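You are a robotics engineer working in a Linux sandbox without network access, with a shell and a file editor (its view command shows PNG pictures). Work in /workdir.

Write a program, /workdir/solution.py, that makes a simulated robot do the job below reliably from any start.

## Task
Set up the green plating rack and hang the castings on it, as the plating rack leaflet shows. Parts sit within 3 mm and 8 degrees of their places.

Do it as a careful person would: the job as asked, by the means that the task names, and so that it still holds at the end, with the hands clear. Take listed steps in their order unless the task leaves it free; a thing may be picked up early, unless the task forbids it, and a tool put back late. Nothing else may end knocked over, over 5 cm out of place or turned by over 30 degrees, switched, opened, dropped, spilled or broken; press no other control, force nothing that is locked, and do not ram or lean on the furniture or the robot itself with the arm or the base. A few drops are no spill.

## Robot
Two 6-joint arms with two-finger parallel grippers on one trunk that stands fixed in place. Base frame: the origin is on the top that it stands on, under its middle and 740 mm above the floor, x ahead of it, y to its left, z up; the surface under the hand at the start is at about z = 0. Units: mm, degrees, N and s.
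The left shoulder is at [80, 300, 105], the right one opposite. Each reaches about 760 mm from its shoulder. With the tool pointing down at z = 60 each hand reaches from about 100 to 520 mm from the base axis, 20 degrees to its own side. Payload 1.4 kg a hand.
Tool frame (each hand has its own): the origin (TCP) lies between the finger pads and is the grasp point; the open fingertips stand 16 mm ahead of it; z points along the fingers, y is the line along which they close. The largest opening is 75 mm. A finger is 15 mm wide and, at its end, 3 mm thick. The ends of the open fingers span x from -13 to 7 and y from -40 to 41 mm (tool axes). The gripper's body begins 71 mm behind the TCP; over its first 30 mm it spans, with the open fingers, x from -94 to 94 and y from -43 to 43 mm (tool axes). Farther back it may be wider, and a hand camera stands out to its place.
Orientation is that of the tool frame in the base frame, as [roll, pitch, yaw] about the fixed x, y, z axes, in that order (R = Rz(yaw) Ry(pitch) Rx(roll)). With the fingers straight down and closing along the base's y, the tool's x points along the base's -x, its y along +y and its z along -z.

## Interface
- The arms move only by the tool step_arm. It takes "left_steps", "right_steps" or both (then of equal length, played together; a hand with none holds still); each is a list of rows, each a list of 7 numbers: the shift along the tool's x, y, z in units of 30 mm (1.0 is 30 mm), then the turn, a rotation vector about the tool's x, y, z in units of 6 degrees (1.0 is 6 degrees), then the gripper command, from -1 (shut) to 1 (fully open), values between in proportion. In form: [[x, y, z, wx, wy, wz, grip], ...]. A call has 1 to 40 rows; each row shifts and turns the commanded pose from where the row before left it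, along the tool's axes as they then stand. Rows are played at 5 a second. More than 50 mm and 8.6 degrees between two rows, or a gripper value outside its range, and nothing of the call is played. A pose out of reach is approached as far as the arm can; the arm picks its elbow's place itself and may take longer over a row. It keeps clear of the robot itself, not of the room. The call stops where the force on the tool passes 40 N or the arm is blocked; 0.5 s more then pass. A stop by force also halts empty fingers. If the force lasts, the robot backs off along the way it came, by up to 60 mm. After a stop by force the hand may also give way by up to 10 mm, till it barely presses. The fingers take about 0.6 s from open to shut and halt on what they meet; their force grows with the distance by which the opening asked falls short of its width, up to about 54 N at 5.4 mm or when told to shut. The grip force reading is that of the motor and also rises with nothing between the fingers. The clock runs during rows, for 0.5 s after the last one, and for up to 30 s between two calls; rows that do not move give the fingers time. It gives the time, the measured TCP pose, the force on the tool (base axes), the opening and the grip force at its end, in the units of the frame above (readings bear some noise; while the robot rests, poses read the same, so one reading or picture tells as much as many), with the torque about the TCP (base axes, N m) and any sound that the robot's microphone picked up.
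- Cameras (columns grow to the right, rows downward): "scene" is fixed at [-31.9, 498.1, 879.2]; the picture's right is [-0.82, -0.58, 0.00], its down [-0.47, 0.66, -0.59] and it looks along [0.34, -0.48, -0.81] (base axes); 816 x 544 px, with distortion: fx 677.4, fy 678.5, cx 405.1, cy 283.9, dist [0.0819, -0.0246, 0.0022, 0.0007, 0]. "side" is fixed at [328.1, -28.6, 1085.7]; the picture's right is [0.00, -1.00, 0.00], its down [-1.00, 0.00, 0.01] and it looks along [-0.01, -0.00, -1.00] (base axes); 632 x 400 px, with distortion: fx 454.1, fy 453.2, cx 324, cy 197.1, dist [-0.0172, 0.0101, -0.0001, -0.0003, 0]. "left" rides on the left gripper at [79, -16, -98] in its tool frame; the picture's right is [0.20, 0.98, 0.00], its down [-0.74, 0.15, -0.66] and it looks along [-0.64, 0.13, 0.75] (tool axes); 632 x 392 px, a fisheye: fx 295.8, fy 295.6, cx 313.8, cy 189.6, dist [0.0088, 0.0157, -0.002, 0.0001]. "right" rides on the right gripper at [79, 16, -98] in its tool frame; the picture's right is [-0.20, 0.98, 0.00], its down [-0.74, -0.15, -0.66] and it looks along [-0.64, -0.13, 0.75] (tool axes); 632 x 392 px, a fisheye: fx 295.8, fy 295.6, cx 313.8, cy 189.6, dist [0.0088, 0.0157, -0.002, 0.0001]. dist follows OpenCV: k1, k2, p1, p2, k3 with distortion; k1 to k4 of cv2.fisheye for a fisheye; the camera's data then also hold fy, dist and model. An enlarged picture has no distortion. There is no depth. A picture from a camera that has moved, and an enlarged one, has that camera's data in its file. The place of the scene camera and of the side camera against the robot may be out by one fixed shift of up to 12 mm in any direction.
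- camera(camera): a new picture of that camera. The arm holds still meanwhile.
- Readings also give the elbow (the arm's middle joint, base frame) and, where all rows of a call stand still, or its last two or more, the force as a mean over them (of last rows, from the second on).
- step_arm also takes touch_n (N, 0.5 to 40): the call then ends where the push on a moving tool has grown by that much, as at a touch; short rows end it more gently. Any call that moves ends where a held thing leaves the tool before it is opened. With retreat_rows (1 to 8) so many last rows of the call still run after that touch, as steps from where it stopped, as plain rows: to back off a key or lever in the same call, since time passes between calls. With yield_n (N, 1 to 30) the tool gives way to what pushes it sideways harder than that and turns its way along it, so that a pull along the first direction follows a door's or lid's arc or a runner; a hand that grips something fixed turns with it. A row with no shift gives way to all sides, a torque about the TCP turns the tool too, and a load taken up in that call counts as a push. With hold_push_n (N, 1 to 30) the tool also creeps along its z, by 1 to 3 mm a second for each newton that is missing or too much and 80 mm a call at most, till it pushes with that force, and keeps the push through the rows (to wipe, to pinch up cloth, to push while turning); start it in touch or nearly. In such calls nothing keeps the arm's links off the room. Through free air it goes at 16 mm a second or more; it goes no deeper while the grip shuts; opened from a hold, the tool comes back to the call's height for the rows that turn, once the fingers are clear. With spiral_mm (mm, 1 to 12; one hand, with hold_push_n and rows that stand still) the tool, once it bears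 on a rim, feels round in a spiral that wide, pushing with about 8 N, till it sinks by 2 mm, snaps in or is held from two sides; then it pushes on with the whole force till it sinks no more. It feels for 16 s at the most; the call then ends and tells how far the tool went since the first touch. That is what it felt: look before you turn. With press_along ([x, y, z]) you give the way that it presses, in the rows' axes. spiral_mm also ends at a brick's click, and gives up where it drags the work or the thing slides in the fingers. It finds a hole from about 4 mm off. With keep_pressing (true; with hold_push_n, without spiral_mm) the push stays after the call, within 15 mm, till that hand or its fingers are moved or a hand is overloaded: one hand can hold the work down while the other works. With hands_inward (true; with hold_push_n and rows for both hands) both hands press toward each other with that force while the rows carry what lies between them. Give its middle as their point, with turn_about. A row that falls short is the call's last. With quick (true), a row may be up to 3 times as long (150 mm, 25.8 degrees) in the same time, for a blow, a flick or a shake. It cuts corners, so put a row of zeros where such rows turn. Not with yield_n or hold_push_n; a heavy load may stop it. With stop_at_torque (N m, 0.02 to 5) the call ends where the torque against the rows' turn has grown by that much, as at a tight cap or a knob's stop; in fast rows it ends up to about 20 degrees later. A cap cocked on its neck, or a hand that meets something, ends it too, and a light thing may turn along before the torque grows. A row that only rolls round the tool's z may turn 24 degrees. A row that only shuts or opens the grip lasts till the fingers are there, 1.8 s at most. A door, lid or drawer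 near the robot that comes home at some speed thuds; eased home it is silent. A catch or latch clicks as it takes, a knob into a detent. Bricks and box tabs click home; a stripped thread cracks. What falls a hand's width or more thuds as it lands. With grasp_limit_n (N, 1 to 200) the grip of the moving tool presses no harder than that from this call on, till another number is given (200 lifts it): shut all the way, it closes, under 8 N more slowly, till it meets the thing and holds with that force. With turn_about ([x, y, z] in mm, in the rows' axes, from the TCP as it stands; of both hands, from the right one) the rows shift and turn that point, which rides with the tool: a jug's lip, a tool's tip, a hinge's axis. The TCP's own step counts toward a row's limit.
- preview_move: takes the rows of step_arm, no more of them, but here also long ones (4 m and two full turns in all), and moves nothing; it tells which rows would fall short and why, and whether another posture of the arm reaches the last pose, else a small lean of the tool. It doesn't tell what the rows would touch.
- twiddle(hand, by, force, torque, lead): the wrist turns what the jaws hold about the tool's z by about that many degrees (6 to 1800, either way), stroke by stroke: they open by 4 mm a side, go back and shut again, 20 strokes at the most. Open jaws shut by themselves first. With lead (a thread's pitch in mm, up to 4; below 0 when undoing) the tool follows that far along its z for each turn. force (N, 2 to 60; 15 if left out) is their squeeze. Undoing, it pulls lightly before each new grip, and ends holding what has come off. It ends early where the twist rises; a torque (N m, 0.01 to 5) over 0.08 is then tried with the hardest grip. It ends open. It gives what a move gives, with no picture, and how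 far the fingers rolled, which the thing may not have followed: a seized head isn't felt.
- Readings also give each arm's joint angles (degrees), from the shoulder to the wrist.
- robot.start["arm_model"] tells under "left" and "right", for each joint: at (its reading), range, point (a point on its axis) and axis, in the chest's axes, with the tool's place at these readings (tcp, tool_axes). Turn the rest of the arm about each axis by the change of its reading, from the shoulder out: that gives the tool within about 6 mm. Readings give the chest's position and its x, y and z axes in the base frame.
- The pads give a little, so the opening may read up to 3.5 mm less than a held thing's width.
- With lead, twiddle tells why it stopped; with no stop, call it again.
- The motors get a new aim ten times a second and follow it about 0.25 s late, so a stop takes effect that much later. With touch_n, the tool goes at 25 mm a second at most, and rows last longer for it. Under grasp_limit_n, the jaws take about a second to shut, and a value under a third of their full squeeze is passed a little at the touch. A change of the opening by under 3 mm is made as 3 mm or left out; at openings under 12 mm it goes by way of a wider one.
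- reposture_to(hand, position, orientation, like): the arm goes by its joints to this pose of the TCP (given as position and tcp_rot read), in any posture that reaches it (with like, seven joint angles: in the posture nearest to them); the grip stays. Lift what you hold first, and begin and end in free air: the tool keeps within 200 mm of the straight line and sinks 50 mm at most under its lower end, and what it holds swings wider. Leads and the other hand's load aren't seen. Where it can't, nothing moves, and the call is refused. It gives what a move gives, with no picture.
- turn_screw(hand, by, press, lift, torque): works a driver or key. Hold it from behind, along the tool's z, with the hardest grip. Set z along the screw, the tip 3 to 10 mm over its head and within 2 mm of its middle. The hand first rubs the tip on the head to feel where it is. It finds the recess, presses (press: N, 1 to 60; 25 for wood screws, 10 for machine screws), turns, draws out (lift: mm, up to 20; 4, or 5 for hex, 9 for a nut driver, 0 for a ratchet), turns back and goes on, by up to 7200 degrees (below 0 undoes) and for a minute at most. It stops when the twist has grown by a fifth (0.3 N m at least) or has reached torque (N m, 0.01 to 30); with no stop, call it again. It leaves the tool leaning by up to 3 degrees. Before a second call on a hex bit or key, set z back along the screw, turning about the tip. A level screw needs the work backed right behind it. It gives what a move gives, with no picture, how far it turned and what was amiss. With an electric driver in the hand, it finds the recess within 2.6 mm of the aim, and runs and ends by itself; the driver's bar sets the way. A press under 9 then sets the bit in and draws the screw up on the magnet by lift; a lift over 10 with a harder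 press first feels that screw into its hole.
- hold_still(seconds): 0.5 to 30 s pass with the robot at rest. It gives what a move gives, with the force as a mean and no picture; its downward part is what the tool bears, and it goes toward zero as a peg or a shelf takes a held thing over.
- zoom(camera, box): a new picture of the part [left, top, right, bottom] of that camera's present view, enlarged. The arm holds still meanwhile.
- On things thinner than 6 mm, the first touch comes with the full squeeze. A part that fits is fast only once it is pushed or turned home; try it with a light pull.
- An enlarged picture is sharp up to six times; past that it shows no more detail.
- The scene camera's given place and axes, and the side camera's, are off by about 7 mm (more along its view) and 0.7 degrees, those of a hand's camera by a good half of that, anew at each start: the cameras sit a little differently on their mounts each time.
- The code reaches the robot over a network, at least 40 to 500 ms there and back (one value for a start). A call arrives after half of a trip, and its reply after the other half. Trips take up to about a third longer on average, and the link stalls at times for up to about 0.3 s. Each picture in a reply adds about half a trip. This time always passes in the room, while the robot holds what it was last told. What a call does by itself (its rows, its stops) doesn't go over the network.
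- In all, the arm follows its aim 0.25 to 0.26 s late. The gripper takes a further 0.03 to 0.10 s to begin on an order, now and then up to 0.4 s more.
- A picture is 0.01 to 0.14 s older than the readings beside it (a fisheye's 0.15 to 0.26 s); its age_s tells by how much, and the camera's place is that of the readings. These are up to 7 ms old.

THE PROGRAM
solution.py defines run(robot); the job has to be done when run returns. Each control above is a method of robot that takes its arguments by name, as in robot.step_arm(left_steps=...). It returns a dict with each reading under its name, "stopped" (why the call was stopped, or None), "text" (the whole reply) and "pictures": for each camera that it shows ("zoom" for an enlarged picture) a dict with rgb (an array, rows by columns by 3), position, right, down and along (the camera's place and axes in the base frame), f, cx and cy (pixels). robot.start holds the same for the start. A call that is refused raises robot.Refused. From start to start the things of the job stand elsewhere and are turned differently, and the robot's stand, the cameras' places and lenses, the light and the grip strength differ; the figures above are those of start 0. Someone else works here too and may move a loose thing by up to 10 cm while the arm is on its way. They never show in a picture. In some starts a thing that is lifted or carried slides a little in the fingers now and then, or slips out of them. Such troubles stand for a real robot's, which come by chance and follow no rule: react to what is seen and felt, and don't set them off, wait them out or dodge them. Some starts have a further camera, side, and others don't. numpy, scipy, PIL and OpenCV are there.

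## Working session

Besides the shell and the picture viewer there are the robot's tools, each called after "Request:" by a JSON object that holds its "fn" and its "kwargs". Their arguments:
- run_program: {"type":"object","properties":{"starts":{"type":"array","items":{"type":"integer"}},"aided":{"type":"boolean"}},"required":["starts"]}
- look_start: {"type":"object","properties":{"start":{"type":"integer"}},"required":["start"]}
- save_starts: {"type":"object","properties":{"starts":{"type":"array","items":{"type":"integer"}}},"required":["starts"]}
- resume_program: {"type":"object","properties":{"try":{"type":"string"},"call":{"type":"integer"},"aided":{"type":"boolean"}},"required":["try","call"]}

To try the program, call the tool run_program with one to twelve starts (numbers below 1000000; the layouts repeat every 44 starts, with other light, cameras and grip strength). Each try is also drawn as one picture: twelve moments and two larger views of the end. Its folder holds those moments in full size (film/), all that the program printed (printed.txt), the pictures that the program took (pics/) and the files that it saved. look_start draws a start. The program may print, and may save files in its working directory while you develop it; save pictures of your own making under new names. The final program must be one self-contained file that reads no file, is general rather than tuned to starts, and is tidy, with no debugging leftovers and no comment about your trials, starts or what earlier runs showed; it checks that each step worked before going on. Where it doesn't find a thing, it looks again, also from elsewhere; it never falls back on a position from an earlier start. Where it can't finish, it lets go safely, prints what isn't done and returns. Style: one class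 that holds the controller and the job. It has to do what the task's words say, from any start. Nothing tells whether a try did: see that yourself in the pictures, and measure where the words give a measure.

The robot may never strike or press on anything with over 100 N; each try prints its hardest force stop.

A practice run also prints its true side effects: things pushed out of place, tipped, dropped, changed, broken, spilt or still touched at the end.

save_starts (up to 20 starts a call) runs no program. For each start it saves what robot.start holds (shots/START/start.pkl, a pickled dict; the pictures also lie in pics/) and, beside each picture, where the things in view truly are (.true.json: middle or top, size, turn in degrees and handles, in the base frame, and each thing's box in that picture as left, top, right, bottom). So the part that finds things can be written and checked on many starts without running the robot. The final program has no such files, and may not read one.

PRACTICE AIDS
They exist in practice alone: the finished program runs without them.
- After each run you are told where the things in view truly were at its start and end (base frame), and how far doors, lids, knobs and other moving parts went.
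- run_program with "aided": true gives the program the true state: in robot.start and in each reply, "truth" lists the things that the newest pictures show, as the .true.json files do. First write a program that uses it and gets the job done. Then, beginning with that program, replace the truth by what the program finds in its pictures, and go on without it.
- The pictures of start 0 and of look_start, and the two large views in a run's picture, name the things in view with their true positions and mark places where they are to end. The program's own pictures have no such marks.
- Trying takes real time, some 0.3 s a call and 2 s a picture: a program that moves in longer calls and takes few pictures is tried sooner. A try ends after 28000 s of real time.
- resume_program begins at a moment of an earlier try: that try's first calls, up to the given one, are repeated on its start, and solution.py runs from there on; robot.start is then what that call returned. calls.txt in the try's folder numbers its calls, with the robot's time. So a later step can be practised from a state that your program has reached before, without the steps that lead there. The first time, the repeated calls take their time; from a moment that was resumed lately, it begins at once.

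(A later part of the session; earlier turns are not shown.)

```bash
cd /workdir && sed -n 196,345p src/p5.py; sed -n '/    def best_turn/,/    def turn_hook/p' src/p5.py; cat > g10.py <<'E'
import glob,pickle,sys,numpy as np
src=''.join(open(f'src/p{i}.py').read() for i in range(6));exec(src)
np.set_printoptions(suppress=True,linewidth=200,precision=1)
print(LOWEST,HIGHEST)
for s in (27,159):
    d=pickle.load(open(f'runs/086_start{s}/dbg.pkl','rb'))
    for m in [m for m in d['mv'] if m[0]=='drive' and m[1]=='left'][-7:]:
            _,n,q0,a0,path,aim,q,p,f=m;side=1
            P=lambda q:chain(side,q)[-1]
            print(s,p,'want',P(path[-1])[:3,3],'off',(P(q)-P(path[-1]))[:3,3],'z',P(q)[:3,2],'q',q.round(),'dq',q-path[-1])
E
python3 g10.py
```

```text
        ways = [(0, [.15] * 3)] * (kind in RADIUS)
        ways += [(tip, [askew, 5, askew]) for tip in sorted(range(-75, 76, 15), key=abs)]
        found = likeliest(itertools.starmap(tipped, ways), SHAPES[kind].colour, margin)
        if not found:
            raise Setback(f'the {kind} has shifted in the {arm.name} hand')
        arm.hold = inv(tool) @ found.pose
        self.carry_along()
        return found

    def watch(self, arm, thing, tool):
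        """Stands the idle arm where its camera will see from the side a part that `arm` brings to the rack."""
        idle, goal, shape = self.other(arm), self.solve(arm, tool), SHAPES[thing.kind]
        if arm.held:
            thing.pose = tool @ arm.hold
        middle = thing.pose[:3, 3]
        busy_ray = unit(middle - (tool @ arm.mount)[:3, 3])
        others = self.room_for(arm, tool)

        def promise(q):
            camera = self.tool_pose(idle, q) @ idle.mount
            seen = apply(inv(camera), middle)
            framed = seen[2] > 0 and (abs(seen[:2] / seen[2] - [0, -.2]) < [.6, .25]).all()
            return framed * norm(np.cross(busy_ray, unit(middle - camera[:3, 3])))

        def merit(q):
            posed = self.tool_pose(idle, q)
            balls = self.body_balls(idle, q, posed, idle.opening)
            if balls[:, 2].min() < 95 or self.gap(balls, others, [thing], 20., True) < 20:
                return -1.
            view = Bag(name=idle.name, rgb=np.zeros((200, 200)), f=500., centre=np.zeros(2), pose=posed @ idle.mount)
            view.centre = 100 - project(view, middle)
            view.hidden = self.robot_mask(view, [(idle, q, posed), (arm, goal, tool)])
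            shown, whole = (len(outline(view, shape, thing.pose, hidden)[0])
                            for hidden in (self.masked_for(view, thing), 0 * view.hidden))
            return promise(q) * shown / max(1, whole)

        best, best_merit = idle.q, merit(idle.q) if promise(idle.q) else 0.
        if best_merit < .18:
            aside = PARKED + [self.idle_swing(idle, self.rack.pose) + 12 * idle.side, 0, 0, 0, 0, 0]
            low, high = aside - [35, 3, 25, 35, 35, 100], aside + [35, 45, 25, 3, 35, 100]
            postures = (q for q in np.random.default_rng(0).uniform(low, high, (3000, 6)) if promise(q) > .5)
            merits = ((q, value) for q in postures if (value := merit(q)) >= 0)
            best = max([(best, best_merit + .05), *itertools.islice(merits, 20)], key=lambda pair: pair[1])[0]
        self.carry_along()
        if best is not idle.q:
            self.travel(idle, best)

    def sight_at_rack(self, arm, thing, free=False):
        """Measures a part against the rack: across its line of sight with this hand, and along it with the other."""
        shape = CLOSE_UPS[thing.kind]
        self.carry_along()
        try:
            side_view = self.sight_rack(self.other(arm), thing.pose[:3, 3])
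            side_pose = inv(self.rack.pose) @ side_view.pose
        except Setback:
            side_view = None
        view = self.sight_rack(arm)
        expected = thing.pose
        if arm.held:
            found = self.sight_held(arm, view, .12 * (thing.kind not in RADIUS))
        else:
            ways = [[1.5] * 3 + [.15] * 3] * (thing.kind in RADIUS)
            ways += [[far] * 3 + SEAT_PLAY[thing.kind] for far in (1.5, 5)]
            found = likeliest((fit(view, shape, thing.pose, spread(way), self.masked_for(view, thing)) for way in ways),
                              shape.colour)
        if not found:
            return False
        if thing.kind in RADIUS and not free:  # it may have tipped on its prong, so its size tells little
            ray = unit((found.pose - view.pose)[:3, 3])
            found.pose = frame(*ray * (ray @ (expected - found.pose)[:3, 3])) @ found.pose
        if side_view:
            side_view.pose = self.rack.pose @ side_pose
            side_view.hidden = self.robot_mask(side_view)
            found = self.refit(side_view, shape, thing, found, view)
        thing.on_rack = inv(self.rack.pose) @ found.pose
        if arm.held:
            arm.hold = inv(self.tool_pose(arm)) @ found.pose
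        self.carry_along()
        return True

    def refit(self, view, shape, thing, found, first_view):
        """Improves a fit, chiefly along the line of sight of the view that it came from."""
        camera = apply(inv(found.pose), first_view.pose[:3, 3])
        spot = np.array([0, 60 * np.sign(camera[1]) * (thing.kind == 'bar'), 0])
        ray = unit(spot - camera)
        turns = [.15] * 3 if thing.kind in RADIUS else [.4 * play for play in SEAT_PLAY[thing.kind]]
        cov = found.cov + spread([.35] * 3 + turns, frame(*spot))
        cov[:3, :3] += 3 ** 2 * np.outer(ray, ray)
        better = fit(view, shape, found.pose, cov, self.masked_for(view, thing), (7, 5, 4, 3, 3))
        return better if better.score > GOOD_SCORE[shape.colour] else found

    def pick(self, arm, thing, grasp, reach=None):
        """Closes a hand on a part, looking at it twice on the way, unless it lies too differently for this grasp."""
        on_rack = thing.seat is not None or thing is self.fallen
        reach = reach or self.best_reach(arm, thing.kind, thing.pose, grasp, on_rack, thing)
        if not reach:
            raise Setback(f'no room to take the {thing.kind}')
        self.make_way(arm, reach.tool)
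        self.get_in_step(arm, afresh=True)
        grip = inv(thing.pose) @ reach.tool

        def way():
            if on_rack and thing.kind == 'bar':
                return [thing.pose @ grip @ frame(z=-back) for back in STRAIGHT_IN]
            return self.way_in(thing.kind, thing.pose @ grip, on_rack)

        self.travel(arm, self.solve(arm, way()[0]), grasp.width + SPARE_OPENING[on_rack])
        arm.way_out = [self.tool_pose(arm)]
        for first, part in ((True, slice(1, -1)), (False, slice(-1, None))):
            if on_rack:
                self.sight_rack(arm)
            elif not self.sight_part(arm, thing, reach.tool[:3, 3], first):
                self.empty_places.append(thing.pose[:3, 3])
                self.forget(thing)
                raise Setback(f'the {thing.kind} is not where it was')
            elif norm(twist(inv(reach.tool) @ thing.pose @ grip)[3:]) > 18:
                self.back_out(arm)
                return
            self.glide(arm, way()[part], 7.)
        target = thing.pose @ grip
        if (self.tool_pose(arm) - target)[2, 3] > 5 and not on_rack:  # a finger may stand on an edge beside the part
            self.set_grip(arm, grasp.width + 4)
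            self.glide(arm, [target], 5., free=False)
        if norm((self.tool_pose(arm) - target)[:3, 3]) > 6:
            self.in_doubt = True
            raise Setback(f'something is in the way to the {thing.kind}')
        self.settle(arm, target, target @ frame(z=12), [1.2, 1.8, 1.2, 2.5, 3, 2.5])
        hold = inv(self.tool_pose(arm)) @ thing.pose
        arm.held, arm.width = thing, grasp.width
        arm.hold = arm.first_hold = grasp.righting @ frame(*(hold - inv(grip))[:3] @ grip[:, 3] * [1, 0, 1]) @ inv(grip)
        self.set_grip(arm, 0)
        if not self.holds_well(arm):
            raise Setback(f'the fingers missed the {thing.kind}')

    def lift(self, arm):
        """Brings the part that a hand has just closed on clear of the table, or out of its seat."""
        tool, seat = self.tool_pose(arm), arm.held.seat
        if seat:
            arm.held.seat = seat.thing = None
            arm.way_out = self.way_in(seat.kind, tool, True)[-2::-1]
            self.back_out(arm)
        else:
            heights = [height for height in (20, 45) if leeway(self.solve(arm, frame(z=height) @ tool)) > 0]
            self.glide(arm, [frame(z=max(heights, default=10)) @ tool], 10., free=False)
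            arm.way_out = []
        if arm.held.kind not in RADIUS or not self.holds_well(arm):
            self.sight_held(arm)

    def let_go(self, arm):
        self.carry_along()
    def best_turn(self, seat, yaw):
        """The best arm and grasp for turning a hook that stands in its socket by `yaw` off its heading."""
        options = []
        for arm, grasp in itertools.product(self.arms, TURNING_GRASPS):
            reaches = list(itertools.takewhile(bool, (
                self.best_reach(arm, 'hook', self.rack.pose @ seat.pose @ frame(rz=angle), grasp, True, seat.thing)
                for angle in (yaw, yaw / 2, 0))))
            if len(reaches) == 3:
                options.append(Bag(arm=arm, grasp=grasp, cost=grasp.cost + max(reach.cost for reach in reaches)))
        return cheapest(options)

    def best_seating(self, arm, seat, grasp):
        """How a part held so goes into its seat.  A hook may go in askew if it can be turned afterwards."""
        for yaw in sorted(range(-120, 121, 10), key=abs) if seat.kind == 'hook' else [0]:
            reach = self.best_reach(arm, seat.kind, self.rack.pose @ seat.aim @ frame(rz=yaw), grasp, True, arm.held)
            if reach and (yaw == 0 or self.best_turn(seat, yaw)):
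                reach.cost += abs(yaw) / 30 + 2 * (yaw != 0)
                return reach
        return None

    def best_release(self, arm, thing, pose, grasp):
        """How a part held so is set down at a pose on the table."""
        reach = self.best_reach(arm, thing.kind, released_at(thing.kind, pose, grasp), grasp, False, thing)
        return reach and Bag(**vars(reach), pose=pose)

    def free_places(self, thing):
        """Poses on the bare table at which a part could be set down, or a casting fall over, nearest first."""
        points, others = SHAPES[thing.kind].balls[:, :3], np.vstack([MAST, FEET])
        points = np.vstack([points, RADIUS.get(thing.kind, 0) * CORNERS * [1.5, .5, 0]])
        rests = resting(thing.kind)
        rests = rests[:1] if thing.kind in RADIUS and abs(thing.pose[2, 0]) < .7 else rests[:2]
        spots = np.mgrid[170:490:45., -400:410:40.].reshape(2, -1).T
        for spot in sorted(spots, key=lambda spot: norm(spot - thing.pose[:2, 3])):
            for rest, yaw in itertools.product(rests, range(0, 360, 30)):
                pose = frame(*spot, rz=yaw) @ rest
                around = np.c_[apply(pose, points)[:, :2], np.full((len(points), 2), 20)]
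                if self.open_table[map_cells(around)].all() and self.gap(around, others, [thing], 0.) >= 0:
                    yield pose

    def tries_with(self, arm, grasp, pose):
        """The cost of having tried before to take a part that lies here, above all by the same spot and grasp."""
        here = [tried for tried in self.tries if norm(tried.at - pose[:3, 3]) < 15]
        alike = [tried for tried in here if norm(apply(tried.grasp.pose - grasp.pose, 13 * UP)) < 6]
        return 2 * len(here) + 1.5 * len(alike) ** 2 + sum(4 for x in alike if x.arm is arm and x.grasp is grasp)

    def plan(self, seat):
        """Which part to take for a seat, with which arm and grasp, and where to set it down first if need be."""
        kind = seat.kind
        finals = [(arm, grasp, reach.cost) for arm, grasp in itertools.product(self.arms, GRASPS[kind])
                  if (reach := self.best_seating(arm, seat, grasp))]

        def picks(thing, pose, choices):
            return [Bag(arm=arm, grasp=grasp, thing=thing, via=None,
                        cost=cost + grasp.cost + reach.cost + pose[0, 3] / 100 + self.tries_with(arm, grasp, pose))
                    for arm, grasp, cost in choices if (reach := self.best_reach(arm, kind, pose, grasp, False, thing))]

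        options = [pick for thing in self.loose(kind) for pick in picks(thing, thing.pose, finals)]
        if not finals or any(pick.cost < TIGHT for pick in options):
            return cheapest(options)
        for thing in self.loose(kind):
            shifts = itertools.product(self.arms, SHIFTING_GRASPS[kind], [0])
            firsts = sorted(picks(thing, thing.pose, shifts), key=lambda pick: pick.cost)[:16]
            found = 0
            for pose in self.free_places(thing) if firsts else ():
                releases = ((pick, self.best_release(pick.arm, thing, pose, righted(pick.grasp))) for pick in firsts)
                first, down = next(filter(all, releases), (None, None))
                if first:
                    second = cheapest(picks(thing, pose, finals))
                    onward = second.cost if second else 4 * TIGHT - min(150, norm((pose - thing.pose)[:3, 3])) / 20
                    options.append(Bag(**{**vars(first), 'via': pose, 'cost': (first.cost + down.cost) / 2 + onward}))
                    found += (onward < TIGHT) + bool(second) / 2
                if found > 15:
                    break
            if any(pick.cost < .7 * TIGHT for pick in options):
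                break
        return cheapest(options)

    # ------------------------------------------------------------ taking and placing

    def sight_part(self, arm, thing, near, first):
        """Measures a part anew, around the point `near`, with a hand's camera; tells whether it is still there."""
        shape, is_bar, doubt = CLOSE_UPS[thing.kind], thing.kind == 'bar', 4. if first else 1.5
        points = apply(thing.pose, shape.balls[:, :3])
        view = self.look_at(arm.name, points[norm(points - near, axis=1) < 75], (5 + 4 * doubt) * (1 + is_bar), 3)
        hidden = self.masked_for(view, thing)
        turns = {'bar': [.4, .4, doubt / 2], 'hook': [1, 1, 2 * doubt]}.get(thing.kind, [.2] * 3)
        around = [frame(*shift) @ thing.pose for shift in itertools.product((-2.5 * doubt, 0, 2.5 * doubt), repeat=3)]
        searches = [([thing.pose], [doubt, doubt, doubt / 2, *turns]), (around, [1.25 * doubt] * 3 + [1, 1, 2 * doubt])]
        if first and not is_bar:
            searches.append(([thing.pose, *propped(thing.pose)], [6, 6, 4, 9, 9, 9]))
        if first and thing.kind in ('ring', 'medium hoop'):  # one that has rolled away may lean on something
            searches.append(([frame(*pose[:3, 3], rz=yaw) @ frame(ry=lean) for pose in around[1::6]
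                              for yaw in range(0, 180, 20) for lean in (-15, 15)], [6, 6, 4, 8, 8, 8]))
        margin = .3 if shape.colour in ('copper', 'gold') else .12
        found = likeliest((best_fit(view, shape, *search, hidden) for search in searches), shape.colour, margin)
        score, tumbled = found.score if found else 0., None
        if first and is_bar and score <= (.62 if thing.pose[2, 2] > .9 else .8):
            tumbled = tumbled_bar(view, thing.pose, hidden)
        elif first and thing.kind in RADIUS:
            tumbled = toppled_casting(view, thing.kind, thing.pose, hidden, score)
        found = tumbled or found
        if not found or abs((found.pose - thing.pose)[:3, 3]).max() > doubt * (2 + 4 * found.score):
            return False
        if first and is_bar:
            found.pose = by_prong_tips(view, found.pose, hidden)
            if not bar_ends_show(view, found.pose, hidden) or prong_tips_show(view, found.pose, hidden) < -.7:
< truncated lines 257-443 >
...k.pose) @ thing.pose - thing.seat.pose)[1, 3], -4, 4)
            follow = frame(*self.rack.pose[:3, :3] @ [-1.5, .6 - aside, 0]) @ self.tool_pose(arm)
            arm.way_out = [follow @ frame(z=-back) for back in (1.5, BACK_OFF)]
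        self.back_out(arm)

    def back_out(self, arm):
        """Leaves the way it came.  A held part is first raised on the spot, so that it catches on nothing."""
        poses, arm.way_out = [pose for pose in arm.way_out if leeway(self.solve(arm, pose)) > 0], []
        if poses and arm.held:
            tool = self.tool_pose(arm)
            raised = frame(z=max(0, (poses.pop(0) - tool)[2, 3])) @ tool
            self.glide(arm, [raised], 5., free=False)
            self.settle(arm, raised, frame(*raised[:3, 3]), [4, 3, 2.5, 5, 5, 5], False)
        if poses:
            self.glide(arm, poses, 10., free=False)

    def touch_down(self, arm, target):
        """Lowers the tool through `target` until it stays behind its command; gives how high above it that is."""
        for height in (2, -3, -8, -13):
            self.glide(arm, [frame(z=height) @ target], 3., free=False)
            reached = self.tool_pose(arm)[2, 3] - target[2, 3]
            if reached > height + 3:
                break
        return reached

    def set_down(self, arm, places):
        """Sets the held part on the table, at the handiest of these places; one that has tipped is swung down."""
        thing, places = arm.held, list(places)
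        swung = [inv(grasp.pose) for grasp in GRASPS[thing.kind] if thing.kind in RADIUS]
        for hold in (arm.hold, arm.first_hold, *swung):
            grasp = Bag(pose=inv(hold), width=arm.width)
            reaches = (self.best_release(arm, thing, pose, grasp) for pose in places)
            if reach := cheapest(itertools.islice(filter(None, reaches), 15)):
                break
        else:
            raise Setback(f'no room to set the {thing.kind} down')
        target, tip = reach.tool, twist(arm.hold @ inv(hold)) * (thing.kind not in RADIUS)
        lowest = min(SHAPES[thing.kind].balls[:, :3], key=lambda point: apply(target @ arm.hold, point)[2])
        ends = [apply(target @ frame(*share * tip) @ hold, lowest) for share in np.linspace(1, 0, 6)]
        swing = [frame(*ends[-1] - end) @ target for end in ends if ends[-1][2] - end[2] > 10] + [frame(z=10) @ target]
        place = map_cells(apply(target @ hold, SHAPES[thing.kind].balls[:, :3]))
        self.open_table[place] = False  # after a setback another place is chosen
        self.make_way(arm, target)
        self.travel(arm, self.solve(arm, frame(z=25 / len(swing)) @ swing[0]))
        arm.way_out = [frame(z=35) @ target]
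        self.glide(arm, swing, free=False)
        self.settle(arm, swing[-1], frame(*(swing[-1] @ hold)[:3, 3]), [5, 5, 8, 1.5, 1.5, 5], False)
        if self.touch_down(arm, target) > 12:
            raise Setback(f'something is in the way of the {thing.kind}')
        self.open_table[place] = True
        self.drive(arm, [arm.q + self.errors[arm.part][12:18] * arm.play], 3., free=False)  # eases the pressure
        self.in_doubt |= hold is not arm.hold
        arm.hold = hold
        self.let_go(arm)
        thing.pose = frame(*(thing.pose - target @ hold)[:2, 3]) @ reach.pose
        self.set_aside.append((thing.kind, thing.pose))

    def bring(self, arm, place, tolerance=None, about=np.eye(4), look=False, pace=6., free=True):
        """Brings the held part to a pose in the rack's frame, looking anew if asked; tells whether it got there."""
        self.glide(arm, [self.rack.pose @ place @ inv(arm.hold)], pace, free)
        if norm(self.held_miss(arm, place, inv(arm.hold))[:3]) > 7:
            return False
        hold = arm.hold
        if look:
            self.sight_at_rack(arm, arm.held, free)
        if not tolerance:
            return True
        if norm(twist(inv(hold) @ arm.hold)[3:]) > 12:  # too much to make up for so near to the rack
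            arm.hold = hold
            return False
        point = self.rack.pose @ frame(*(place @ about)[:3, 3])
        self.settle(arm, self.rack.pose @ place @ inv(arm.hold), point, tolerance, free)
        return (abs(self.held_miss(arm, place, about)) < np.add(tolerance, 1.3)).all()

    def held_miss(self, arm, place, about=np.eye(4)):
        """How far the held part's point `about` is from where it would be at `place`, in the rack's axes."""
        point = self.rack.pose @ frame(*(place @ about)[:3, 3])
        return twist(inv(point) @ self.tool_pose(arm) @ arm.hold @ inv(self.rack.pose @ place) @ point)

    def lay_bar(self, arm, place):
        """Dips the bar's near end into its pocket, slides it to the pocket's end wall, and lowers the far end."""
        end = np.sign(inv(arm.hold)[1, 3])
        corner = frame(0, end * 115.5, -9)

        def tilted(along, up, tilt):
            return place @ corner @ frame(0, end * along, up, rx=-end * tilt) @ inv(corner)

        return (self.bring(arm, tilted(-5.5, 23, 3), look=True)
                and self.bring(arm, tilted(-5.5, 18.5, 3), [.6, 2, 1.8, .8, 2, .5], corner)
                and self.bring(arm, tilted(-5, 9, 3), [.8, 3, 2.5, .8, 2, .4], frame(y=-end * 60), free=False)
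                and self.bring(arm, tilted(2, 8, 3), pace=3., free=False)
                and self.bring(arm, tilted(1.5, 0, 0), pace=3., look=True, free=False)
                and abs(self.held_miss(arm, place)[2:4]) @ [1, 2] < 9)

    def hang_casting(self, arm, place):
        """Threads the casting over the prong's lip and lowers it on to the prong."""
        high = THREADING[arm.held.kind]
        if not (self.bring(arm, frame(-21, 0, high) @ place, [4, 1.8, 1.8, 4, 3, 3])
                and self.bring(arm, frame(-2, 0, high) @ place, [2, 2, 3, 4, 2.5, 2], look=True)):
            return False
        self.bring(arm, frame(-.3, .5, 5) @ place, [.6, 1.2, 2, 4, 2.5, 2], look=True, pace=3., free=False)
        if self.held_miss(arm, place)[0] > -5:
            self.bring(arm, frame(-.3, .5, 1.3) @ place, [1, 1.5, 1.3, 4, 2.5, 2], pace=3., free=False)
        return (abs(self.held_miss(arm, place)[:3]) < [5, 4, 4]).all()

    def dip_hook(self, arm, place):
        """Puts the end of the hook's stem into the socket; if it lands on the rim, it is rubbed round there."""
        tip, dipped = frame(z=-24), frame(z=9) @ place
        if not self.bring(arm, frame(z=20.5) @ place, [.5, .5, 2, 1, 1, 3], tip, look=True):
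            return False
        self.bring(arm, dipped, pace=3., free=False)
        for shift in RUBBING:
            if self.held_miss(arm, dipped)[2] < 3.5:
                return self.bring(arm, dipped, [1.5, 1.5, 3, 1.5, 1.5, 3], tip, pace=3., free=False)
            self.bring(arm, frame(*shift) @ dipped, pace=3., free=False)
        return False

    def plant_hook(self, arm, place):
        """Lowers the hook's stem into the socket, aiming anew whenever it stays on the rim."""
        return (self.bring(arm, frame(z=26) @ place, [1, 1, 3, 1, 1, 3], frame(z=-24), look=True)
                and any(self.dip_hook(arm, place) for _ in range(3))
                and self.bring(arm, frame(z=-1) @ place, pace=3., look=True, free=False)
                and (abs(self.held_miss(arm, place)) < [3, 3, 6, 7, 7, 15]).all())

    def seat_part(self, arm, seat):
        """Carries the held part to its seat, puts it in and lets go."""
        thing = arm.held
        put = {'bar': self.lay_bar, 'hook': self.plant_hook}.get(seat.kind, self.hang_casting)
        for _ in range(5):
            reach = self.best_seating(arm, seat, Bag(pose=inv(arm.hold), width=arm.width))
            if not reach:
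                break
            place = inv(self.rack.pose) @ reach.tool @ arm.hold
            way = self.way_in(seat.kind, reach.tool, True)
            self.make_way(arm, reach.tool)
            self.travel(arm, self.solve(arm, way[0]))
            self.watch(arm, thing, way[-2])
            hold = arm.hold
            seen = self.attempt(self.sight_held, arm, self.sight_rack(arm))
            if not seen or abs(twist(inv(hold) @ arm.hold)).max() > 7:
                arm.hold = hold  # the leaflet behind the rack can mislead, so look again over the table
                self.park(arm)
                self.sight_held(arm)
                continue
            target = self.rack.pose @ place @ inv(arm.hold)
            if abs(twist(inv(reach.tool) @ target)).max() > 7:
                continue
            arm.way_out = self.way_in(seat.kind, target, True)[-2::-1]
            if put(arm, place):
                thing.seat, seat.thing, thing.on_rack = seat, thing, place
                self.let_go(arm)
                return
            self.back_out(arm)
        raise Setback(f'the {seat.kind} does not go into its seat')

    def seat_miss(self, seat):
        """How far, in mm and in degrees, a seat's part was last seen from its place."""
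        off = inv(seat.pose) @ seat.thing.on_rack
        angle = np.degrees(np.arccos(min(1, abs(off[0, 0])))) if seat.kind in RADIUS else norm(twist(off)[3:])
        return norm(off[:3, 3]), angle

    def inspect(self, arm, seat):
        """Checks that a part has stayed in its seat: with the hands' cameras, or else with the fixed ones."""
        if not self.sight_at_rack(arm, seat.thing):
            self.review()
        elif seat.kind in RADIUS:
            seat.thing.on_rack = seat.pose

    def remeasure(self, thing, views):
        """The pose of a part on the rack that suits all these views best.  A casting may be anywhere on its prong."""
        shape, masks = SHAPES[thing.kind], [self.masked_for(view, thing) for view in views]
        guesses, cov = [thing.on_rack], spread([1, .6, .3, *SEAT_PLAY[thing.kind]])
        if thing.kind in RADIUS:
            guesses = [thing.seat.pose @ frame(x, .6, rz=yaw) for x in np.linspace(-6, 6, 9) for yaw in (0, -14, 14)]
        results = [joint_fit(views, masks, shape, self.rack.pose @ guess, cov) for guess in guesses]
        for view, hidden in zip(views, masks):
            if shape.colour == 'silver' and view.name in self.backdrops:  # the label's letters also fit that outline
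                new = changes(view, self.backdrops[view.name])
                for found in results:
                    found.score += (filled(view, shape, found.pose, hidden, new) - .37) / len(views)
        oddness = [abs(twist(inv(thing.seat.pose) @ guess)).sum() / 200 for guess in guesses]
        return max(zip(results, oddness), key=lambda pair: pair[0].score - pair[1])[0]

    def review_seat(self, seat, views):
        """Measures a seat's part.  Gives it if it may be gone though thought there, or be there though thought lost."""
        place = self.rack.pose @ seat.pose
        thing = seat.thing or Bag(kind=seat.kind, pose=place, seat=seat, on_rack=seat.pose, lead=1.)
        found = self.remeasure(thing, views)
        before, thing.lead = thing.lead, found.score - (.55 if SHAPES[seat.kind].colour == 'silver' else .3)
        if thing.lead > min(0, seat.attempts / 20 - .2):
            thing.on_rack = inv(self.rack.pose) @ found.pose
        if thing.lead > .35:
            self.note_seated(thing)
        doubtful = thing.lead < min(0, before - .1) and found.count > 40 if seat.thing else thing.lead > -.2
        return doubtful and thing

    def look_closer(self, thing):
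        """Lets a hand's camera decide whether a part is in its seat."""
        seat, measured = thing.seat, thing.on_rack
        thing.pose, lead, thing.lead = self.rack.pose @ measured, thing.lead, 1.
        choice = self.best_hold(thing)
        self.make_way(choice.arm, choice.tool)
        self.travel(choice.arm, self.solve(choice.arm, self.way_in(seat.kind, choice.tool, True)[0]),
                    choice.grasp.width + SPARE_OPENING[False])
        self.sight_rack(choice.arm)
        self.note_seated(thing)
        if not self.sight_at_rack(choice.arm, thing):
            print(f'a {seat.kind} is not in its seat')
            self.forget(thing)
        elif seat.kind in RADIUS and self.seat_miss(seat)[1] < 8:
            thing.on_rack = measured
        thing.lead = lead

    def review(self):
        """Measures all that is on the rack with the fixed cameras, which see best where on its prong a casting is."""
        self.uncover(self.rack.pose)
        views = [view for name in self.fixed if (view := self.gauged_view(name))]
        doubtful = [self.review_seat(seat, views)
                    for seat in self.seats if seat.thing or seat.attempts and self.missing(seat.kind)]
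        for thing in filter(None, doubtful):
            unlikely = thing.lead < -.2
            if not self.attempt(self.look_closer, thing) and unlikely:
                self.forget(thing)
        if not self.seated('large hoop'):
            self.backdrops = {view.name: view for view in views}
        self.carry_along()

    def turn_hook(self, seat):
[-148.  -88.   25.  -88.  -84. -118.] [148. 118. 175.  88.  84. 118.]
27 36.0 want [282.3 221.3 265.3] off [-4.1  1.2 -1.8] z [ 0.7 -0.1 -0.7] q [-26. -29. 100.  67. -12. -14.] dq [ 0.1 -0.4  0.3  0.8  0.3 -0.5]
27 7.0 want [281.4 229.6 258.4] off [-3.8 -6.   4.4] z [ 0.7 -0.1 -0.7] q [-24. -31. 102.  66.  -9. -12.] dq [-0.3 -0.4 -0.7  0.5  1.8 -0.6]
27 7.0 want [281.2 230.1 232. ] off [-1.9 -6.9 26.4] z [ 0.7 -0.2 -0.7] q [-23. -36. 108.  59.  -9. -12.] dq [-0.  -2.7 -2.3 -1.1  2.4 -0.1]
27 10.0 want [277.7 222.5 263.2] off [ 0.6 -1.6  1. ] z [ 0.7 -0.1 -0.7] q [-26. -29. 100.  67. -12. -14.] dq [-0.2  0.1 -0.2 -0.2  0.3  0.2]
27 36.0 want [498.4 244.7 263.6] off [-3.5 -2.9  1. ] z [ 0.7 -0.1 -0.7] q [-8. 13. 66. 58. -1. -4.] dq [-0.2 -0.6  0.4  0.2  0.5 -0.2]
27 7.0 want [497.3 252.3 256.4] off [-3.1 -7.9  8.1] z [ 0.7 -0.1 -0.7] q [-7. 12. 68. 57.  1. -3.] dq [-0.4 -0.6 -0.8  0.5  1.7 -0.4]
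27 7.0 want [497.2 252.9 230.5] off [-1.8 -8.3 31.4] z [ 0.7 -0.1 -0.7] q [-7.  7. 76. 48.  1. -3.] dq [-0.3 -2.8 -1.2 -1.   1.9 -0.3]
159 36.0 want [292.9 251.3 263.5] off [5.2 2.1 7. ] z [ 0.7 -0.2 -0.7] q [-10. -31. 102.  62.   2.   2.] dq [ 0.1 -0.3 -0.4 -1.5 -0.7  0.5]
159 7.0 want [291.2 258.1 256.4] off [ 6.9 -0.  12.9] z [ 0.7 -0.2 -0.7] q [ -7. -33. 104.  60.   6.   4.] dq [ 0.6 -1.  -0.4 -2.6  0.7  0.6]
159 7.0 want [291.  258.5 230.1] off [19.4 -1.2 28.7] z [ 0.8 -0.2 -0.6] q [ -7. -35. 111.  52.   5.   4.] dq [ 0.1 -0.8 -1.6 -5.7 -0.2  0.4]
159 10.0 want [298.  253.2 270. ] off [ 0.3 -0.9 -0.1] z [ 0.7 -0.2 -0.7] q [-10. -31. 102.  62.   2.   2.] dq [-0.1 -0.   0.1 -0.2  0.1 -0.2]
159 36.0 want [506.2 285.3 263.8] off [-3.9 -1.6  3. ] z [ 0.6 -0.2 -0.8] q [ 1. 18. 56. 66. 12. 11.] dq [-0.   0.  -1.1  1.5  0.3 -0.3]
159 7.0 want [505.2 292.4 257.4] off [-3.7 -6.8  9. ] z [ 0.6 -0.2 -0.7] q [ 2. 16. 60. 63. 14. 11.] dq [-0.2 -0.8 -0.6  0.5  1.7 -0.3]
159 7.0 want [505.1 293.6 231.2] off [-3.8 -7.5 32.4] z [ 0.7 -0.2 -0.7] q [ 3. 11. 70. 54. 15. 12.] dq [-0.  -3.3 -0.8 -1.   2.5 -0.1]
```

View /workdir/runs/086_start27/film.png

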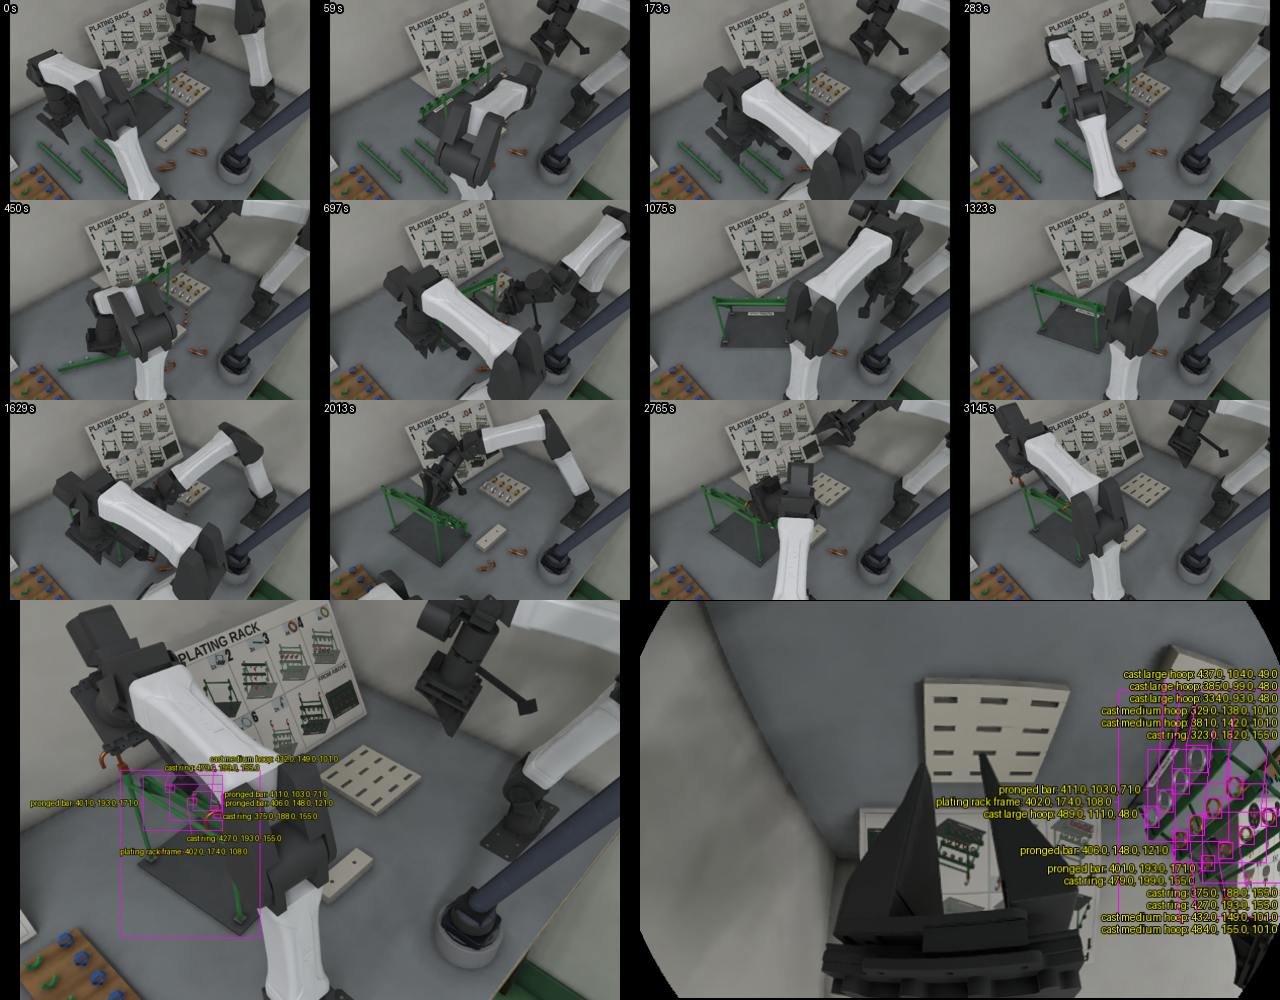

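```bash
cd /workdir && sed -n '1,/    def best_turn/p' src/p5.py | head -62; sed -n '/    def let_go/,/    def back_out/p' src/p5.py; sed -n '/^def angles_for/,/^def leeway/p' src/p0.py;  sed -n '/^def leeway/,/^def /p' src/p0.py | head -6
```

```text
    # ------------------------------------------------------------ planning

    def way_in(self, kind, tool, on_rack):
        """The tool's poses, from far to near, by which it comes to `tool`."""
        if on_rack:
            high, camera = THREADING.get(kind), apply(tool, [88, 0, -108])
            far = np.clip(norm(abs(camera) - [80, 300, 105]) - 95, 21, 42)  # close to a shoulder it comes from above
            shifts = [(-8, 0, 33), (0, 0, 26)]
            if high:
                shifts = [(-far, 0, high + 68 - 1.5 * far), (-21, 0, high), (-2, 0, high)]
            shifts = np.array(shifts) @ self.rack.pose[:3, :3].T
        else:
            shifts = np.outer([45, 25, 9], unit(UP - tool[:3, 1] * tool[2, 1]))
        return [frame(*shift) @ tool for shift in shifts] + [tool]

    def best_reach(self, arm, kind, pose, grasp, on_rack, ignored=None):
        """The best tool pose for a grasp on a part at `pose`, with its cost; None if there is no room or reach."""
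        others = self.robot_balls([])
        offsets = self.errors[arm.part][:6]
        tools = pose @ LIKENESSES[kind] @ grasp.pose
        q = angles_for(arm.side, tools) - offsets
        costs = 5 * abs(np.arcsin(np.clip(tools[:, 2, 1], -1, 1))) + norm(q[:, 4:] / [70, 120], axis=1)
        costs += max(0, -arm.side * pose[1, 3] - 100) / 60
        costs[(leeway(q) < .5) | (tools[:, 2, 2] > .1)] = np.inf
        best, least = None, -1.5 - self.daring * (not on_rack)
        for tool, cost in sorted(zip(tools, costs), key=lambda pair: pair[1]):
            if cost >= (best.cost if best else np.inf):
                break
            poses = self.way_in(kind, tool, on_rack)[::-1] + [tool @ frame(z=-BACK_OFF)] * on_rack
            path = angles_for(arm.side, np.array(poses))
            path += self.solve(arm, tool) - path[0]
            spare, room, doubtful = leeway(path).min(), 2.5, False
            if spare < 1:
                continue
            stops = path[[0, 2, -1] if on_rack else [0, -1]]
            cramped = arm.body_room - min(self.body_gap(arm, angles) for angles in stops)
            cost += max(0, 9 - spare) / 3 + max(0, 65 - path[0, 2]) / 8
            cost += max(0, cramped + 20) / 8 + max(0, cramped - 12) / 2
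            if cramped > 25 or best and cost >= best.cost:
                continue
            for at, angles in zip(poses, path):
                balls = self.body_balls(arm, angles, at, grasp.width + SPARE_OPENING[on_rack])
                room = self.gap(balls, others, [ignored], room)
                doubtful |= self.clutter_gap(balls, True) < 0
                if room < least and (on_rack or room < least - 5.5
                                     or self.gap(balls * [1, 1, 1, .8], others, [ignored], 0.) < least):
                    break
            else:
                if on_rack and kind in RADIUS:  # it may sit deeper in the fingers than planned
                    deeper = frame(*self.rack.pose[:3, :3] @ [3, 0, 5]) @ tool
                    cost += 2 - 2 * gap_to(SHAPES['frame'], self.rack.pose,
                                           self.body_balls(arm, path[0], deeper, grasp.width + 4), 1.)
                cost += (2.5 - room) / 2 + 4 * doubtful
                cost += TIGHT * (room < 0 or spare < 3 or cramped > 0) + TIGHT * (room < -1.5)
                if not best or cost < best.cost:
                    best = Bag(tool=tool, cost=cost)
        return best

    def best_turn(self, seat, yaw):
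    def let_go(self, arm):
        self.carry_along()
        thing, arm.held = arm.held, None
        thing.on_rack = inv(self.rack.pose) @ thing.pose
        self.set_grip(arm, arm.width + SPARE_OPENING[bool(thing.seat)])
        arm.way_out = [self.tool_pose(arm) @ frame(z=-BACK_OFF)]
        if thing.seat and thing.kind in RADIUS:  # it rolls to the middle of its prong, and the fingers follow it there
            aside = np.clip((inv(self.rack.pose) @ thing.pose - thing.seat.pose)[1, 3], -4, 4)
            follow = frame(*self.rack.pose[:3, :3] @ [-1.5, .6 - aside, 0]) @ self.tool_pose(arm)
            arm.way_out = [follow @ frame(z=-back) for back in (1.5, BACK_OFF)]
        self.back_out(arm)

    def back_out(self, arm):
def angles_for(side, pose):
    """The joint angles for one tool pose or a stack of them; NaN where it is out of reach."""
    axes = pose[..., :3, :3]
    wrist = pose[..., :3, 3] - axes @ TCP - np.multiply(JOINTS[0][0], [1, side, 1])
    swing = np.arctan2(wrist[..., 1], wrist[..., 0])
    cos, sin = np.cos(swing)[..., None], np.sin(swing)[..., None]
    out, across = cos * axes[..., 0, :] + sin * axes[..., 1, :], cos * axes[..., 1, :] - sin * axes[..., 0, :]
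    pitch = np.arctan2(out[..., 2], axes[..., 2, 2]) % (2 * np.pi)
    reach = np.hypot(wrist[..., 0], wrist[..., 1]) - 20 - 74 * np.sin(pitch)
    height = wrist[..., 2] - 74 * np.cos(pitch)
    upper, fore = 264, np.hypot(60, 245)
    bend = (reach ** 2 + height ** 2 - upper ** 2 - fore ** 2) / (2 * upper * fore)
    bend = np.arccos(np.where(abs(bend) <= 1, bend, np.nan))
    shoulder = np.arctan2(reach, height) - np.arctan2(fore * np.sin(bend), upper + fore * np.cos(bend))
    elbow = bend + np.arctan2(60, 245)
    return np.degrees(np.stack([swing, shoulder, elbow, pitch - shoulder - elbow,
                                -np.arcsin(np.clip(across[..., 2], -1, 1)),
                                np.arctan2(across[..., 0], across[..., 1])], -1))


def leeway(q):
def leeway(q):
    """How many degrees are left to the nearest joint limit, or until the wrist nears the first joint's axis."""
    wrist = 20 + np.sin(np.radians(np.cumsum(q[..., 1:4], -1) - [0, 14, 0])) @ [264, 252, 74]
    return np.nan_to_num(np.minimum(np.minimum(q - LOWEST, HIGHEST - q).min(-1), (wrist - 50) / 5), nan=-99.)
```

```bash
cd /workdir && grep -n "self.tries" src/p*.py | cut -c1-140; cat > e1.py <<'E'
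from ed import rep, span
span('    def haul(','    def set_grip','''    def haul(self, arm, poses):
        """Follows tool poses against a level load, aiming ahead by what the joints give; ends where it sticks."""
        force = np.zeros(2)
        for pose in poses:
            q = self.solve(arm, pose)
            if leeway(q) < 0:
                return
            rows = jacobian(chain(arm.side, q), pose[:3, 3])[:2]
            for _ in range(6):
                aim = np.clip(q + GIVE * (force @ rows), LOWEST, HIGHEST)
                self.play_rows(arm, list(np.linspace(arm.aim, aim, 6)[1:]))
                miss = (pose - self.tool_pose(arm))[:2, 3]
                force += np.linalg.solve(rows * GIVE @ rows.T + .5 * np.eye(2), miss)
                if norm(force) > 22 or not self.holds_well(arm):
                    return
                if norm(miss) < 6:
                    break

''')
rep('self.haul(arm, frame(z=10) @','self.haul(arm, frame(z=14) @')
rep('''            if on_rack and thing.kind == 'bar':
''','''            if on_rack and (thing.kind == 'bar' or under_curl):
''')
rep('''        grip = inv(thing.pose) @ reach.tool

        def way():''','''        grip = inv(thing.pose) @ reach.tool
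        under_curl = thing.kind == 'hook' and abs(grip[0, 1]) > .7

        def way():''')
rep('on its way to a bar on the rack','on its way to a part of the rack')
rep('''                options.append(Bag(arm=arm, grasp=grasp, way=inv(poses[0]) @ poses, stops=zip(racks, tools, path),
                                   cost=grasp.cost + norm(path[:, 4:] / [40, 120], axis=1).max()))''',
'''                cost = grasp.cost + norm(path[:, 4:] / [40, 120], axis=1).max() + self.tries_with(arm, grasp, poses[0])
                options.append(Bag(arm=arm, grasp=grasp, way=inv(poses[0]) @ poses, stops=zip(racks, tools, path),
                                   cost=cost))''')
rep('''        self.make_way(arm, self.rack.pose @ grasp.pose)
''','''        self.tries.append(Bag(kind='frame', arm=arm, grasp=grasp, at=self.rack.pose[:3, 3]))
        self.make_way(arm, self.rack.pose @ grasp.pose)
''')
rep('''        for _ in range(ATTEMPTS):
            self.survey()''','''        for _ in range(18):
            self.survey()''')
E
python3 e1.py; python3 wrap.py; ./mk.sh final; python3 chk.py; awk 'length>120' solution.py | wc -l; timeout 100 python3 g9.py 115 | cut -c1-120; diff old/final_083.py solution.py | grep -c '^<'; diff old/final_083.py solution.py | grep '^<'; grep -n -i "pickle\|open(\|truth\|import " solution.py; cp solution.py old/final_087.py
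```

```text
src/p3.py:243:        self.tries = []
src/p3.py:510:        rng = np.random.default_rng(len(self.tries))
src/p4.py:331:        if found.score > .8 or not any(tried.kind == kind for tried in self.tries):
src/p4.py:419:        if self.searched_all or any(tried.kind == 'large hoop' for tried in self.tries):
src/p5.py:100:        here = [tried for tried in self.tries if norm(tried.at - pose[:3, 3]) < 15]
src/p5.py:112:                        cost=cost + grasp.cost + reach.cost + pose[0, 3] / 100 + self.tries_with(arm, grasp, pose))
src/p5.py:733:        rng, nodes = np.random.default_rng(len(self.tries)), [Bag(way=[start], cost=99.)]
src/p5.py:770:                                 cost=grasp.cost + self.tries_with(arm, grasp, pose) + (3 - room) ** 2 / 3))
src/p5.py:795:        self.tries.append(Bag(kind='bar', arm=arm, grasp=grasp, at=self.fallen.pose[:3, 3]))
src/p5.py:858:        self.tries.append(Bag(kind=seat.kind, arm=plan.arm, grasp=plan.grasp, at=plan.thing.pose[:3, 3]))
2830 solution.py
undefined set() unused set()
{'setback'} unused {'_'}
0
== 115
left -1.0 [335. 179.  61.] [56. 33.  0.] [-32. -28. 161. -12. -19.  -9.] [407.  85. 155.] 106 2.8
left 1.0 [298.  19.  61.] [ 1. 65. -0.] [-55.  -9. 150. -21. -13.  -6.] [420. 125. 142.] 92 2.4
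left 1.0 [299.  84.  61.] [-15.  62.   0.] [-35. -21. 158. -16.  15.   9.] [411. 156. 127.] 75 2.3
left -1.0 [454. 275.  61.] [ 33. -55.   0.] [ 10.   3. 136.  -9.  40.  28.] [419. 113. 115.] 66 2.2
left 1.0 [291. 129.  61.] [ 1. 65. -0.] [-27. -33. 163.  -9.  20.  12.] [412. 146. 101.] 49 0.4
left 1.0 [291. 193.  61.] [ 1. 65.  0.] [ -4. -39. 163.   4.  38.  26.] [399. 184.  88.] 33 0.1
3
< STRAIGHT_IN = (36, 15, 0)  # how far back along its fingers a hand pauses on its way to a bar on the rack
<         toward = rack[:2, 3] - np.multiply(JOINTS[0][0][:2], [1, arm.side])
<             if on_rack and thing.kind == 'bar':
6:import contextlib
7:import functools
8:import itertools
9:from types import SimpleNamespace as Bag
11:import cv2
12:import numpy as np
13:from numpy.linalg import inv, norm
14:from scipy import ndimage
15:from scipy.sparse.csgraph import dijkstra
16:from scipy.spatial import ConvexHull
17:from scipy.spatial.distance import cdist
18:from scipy.spatial.transform import Rotation
```

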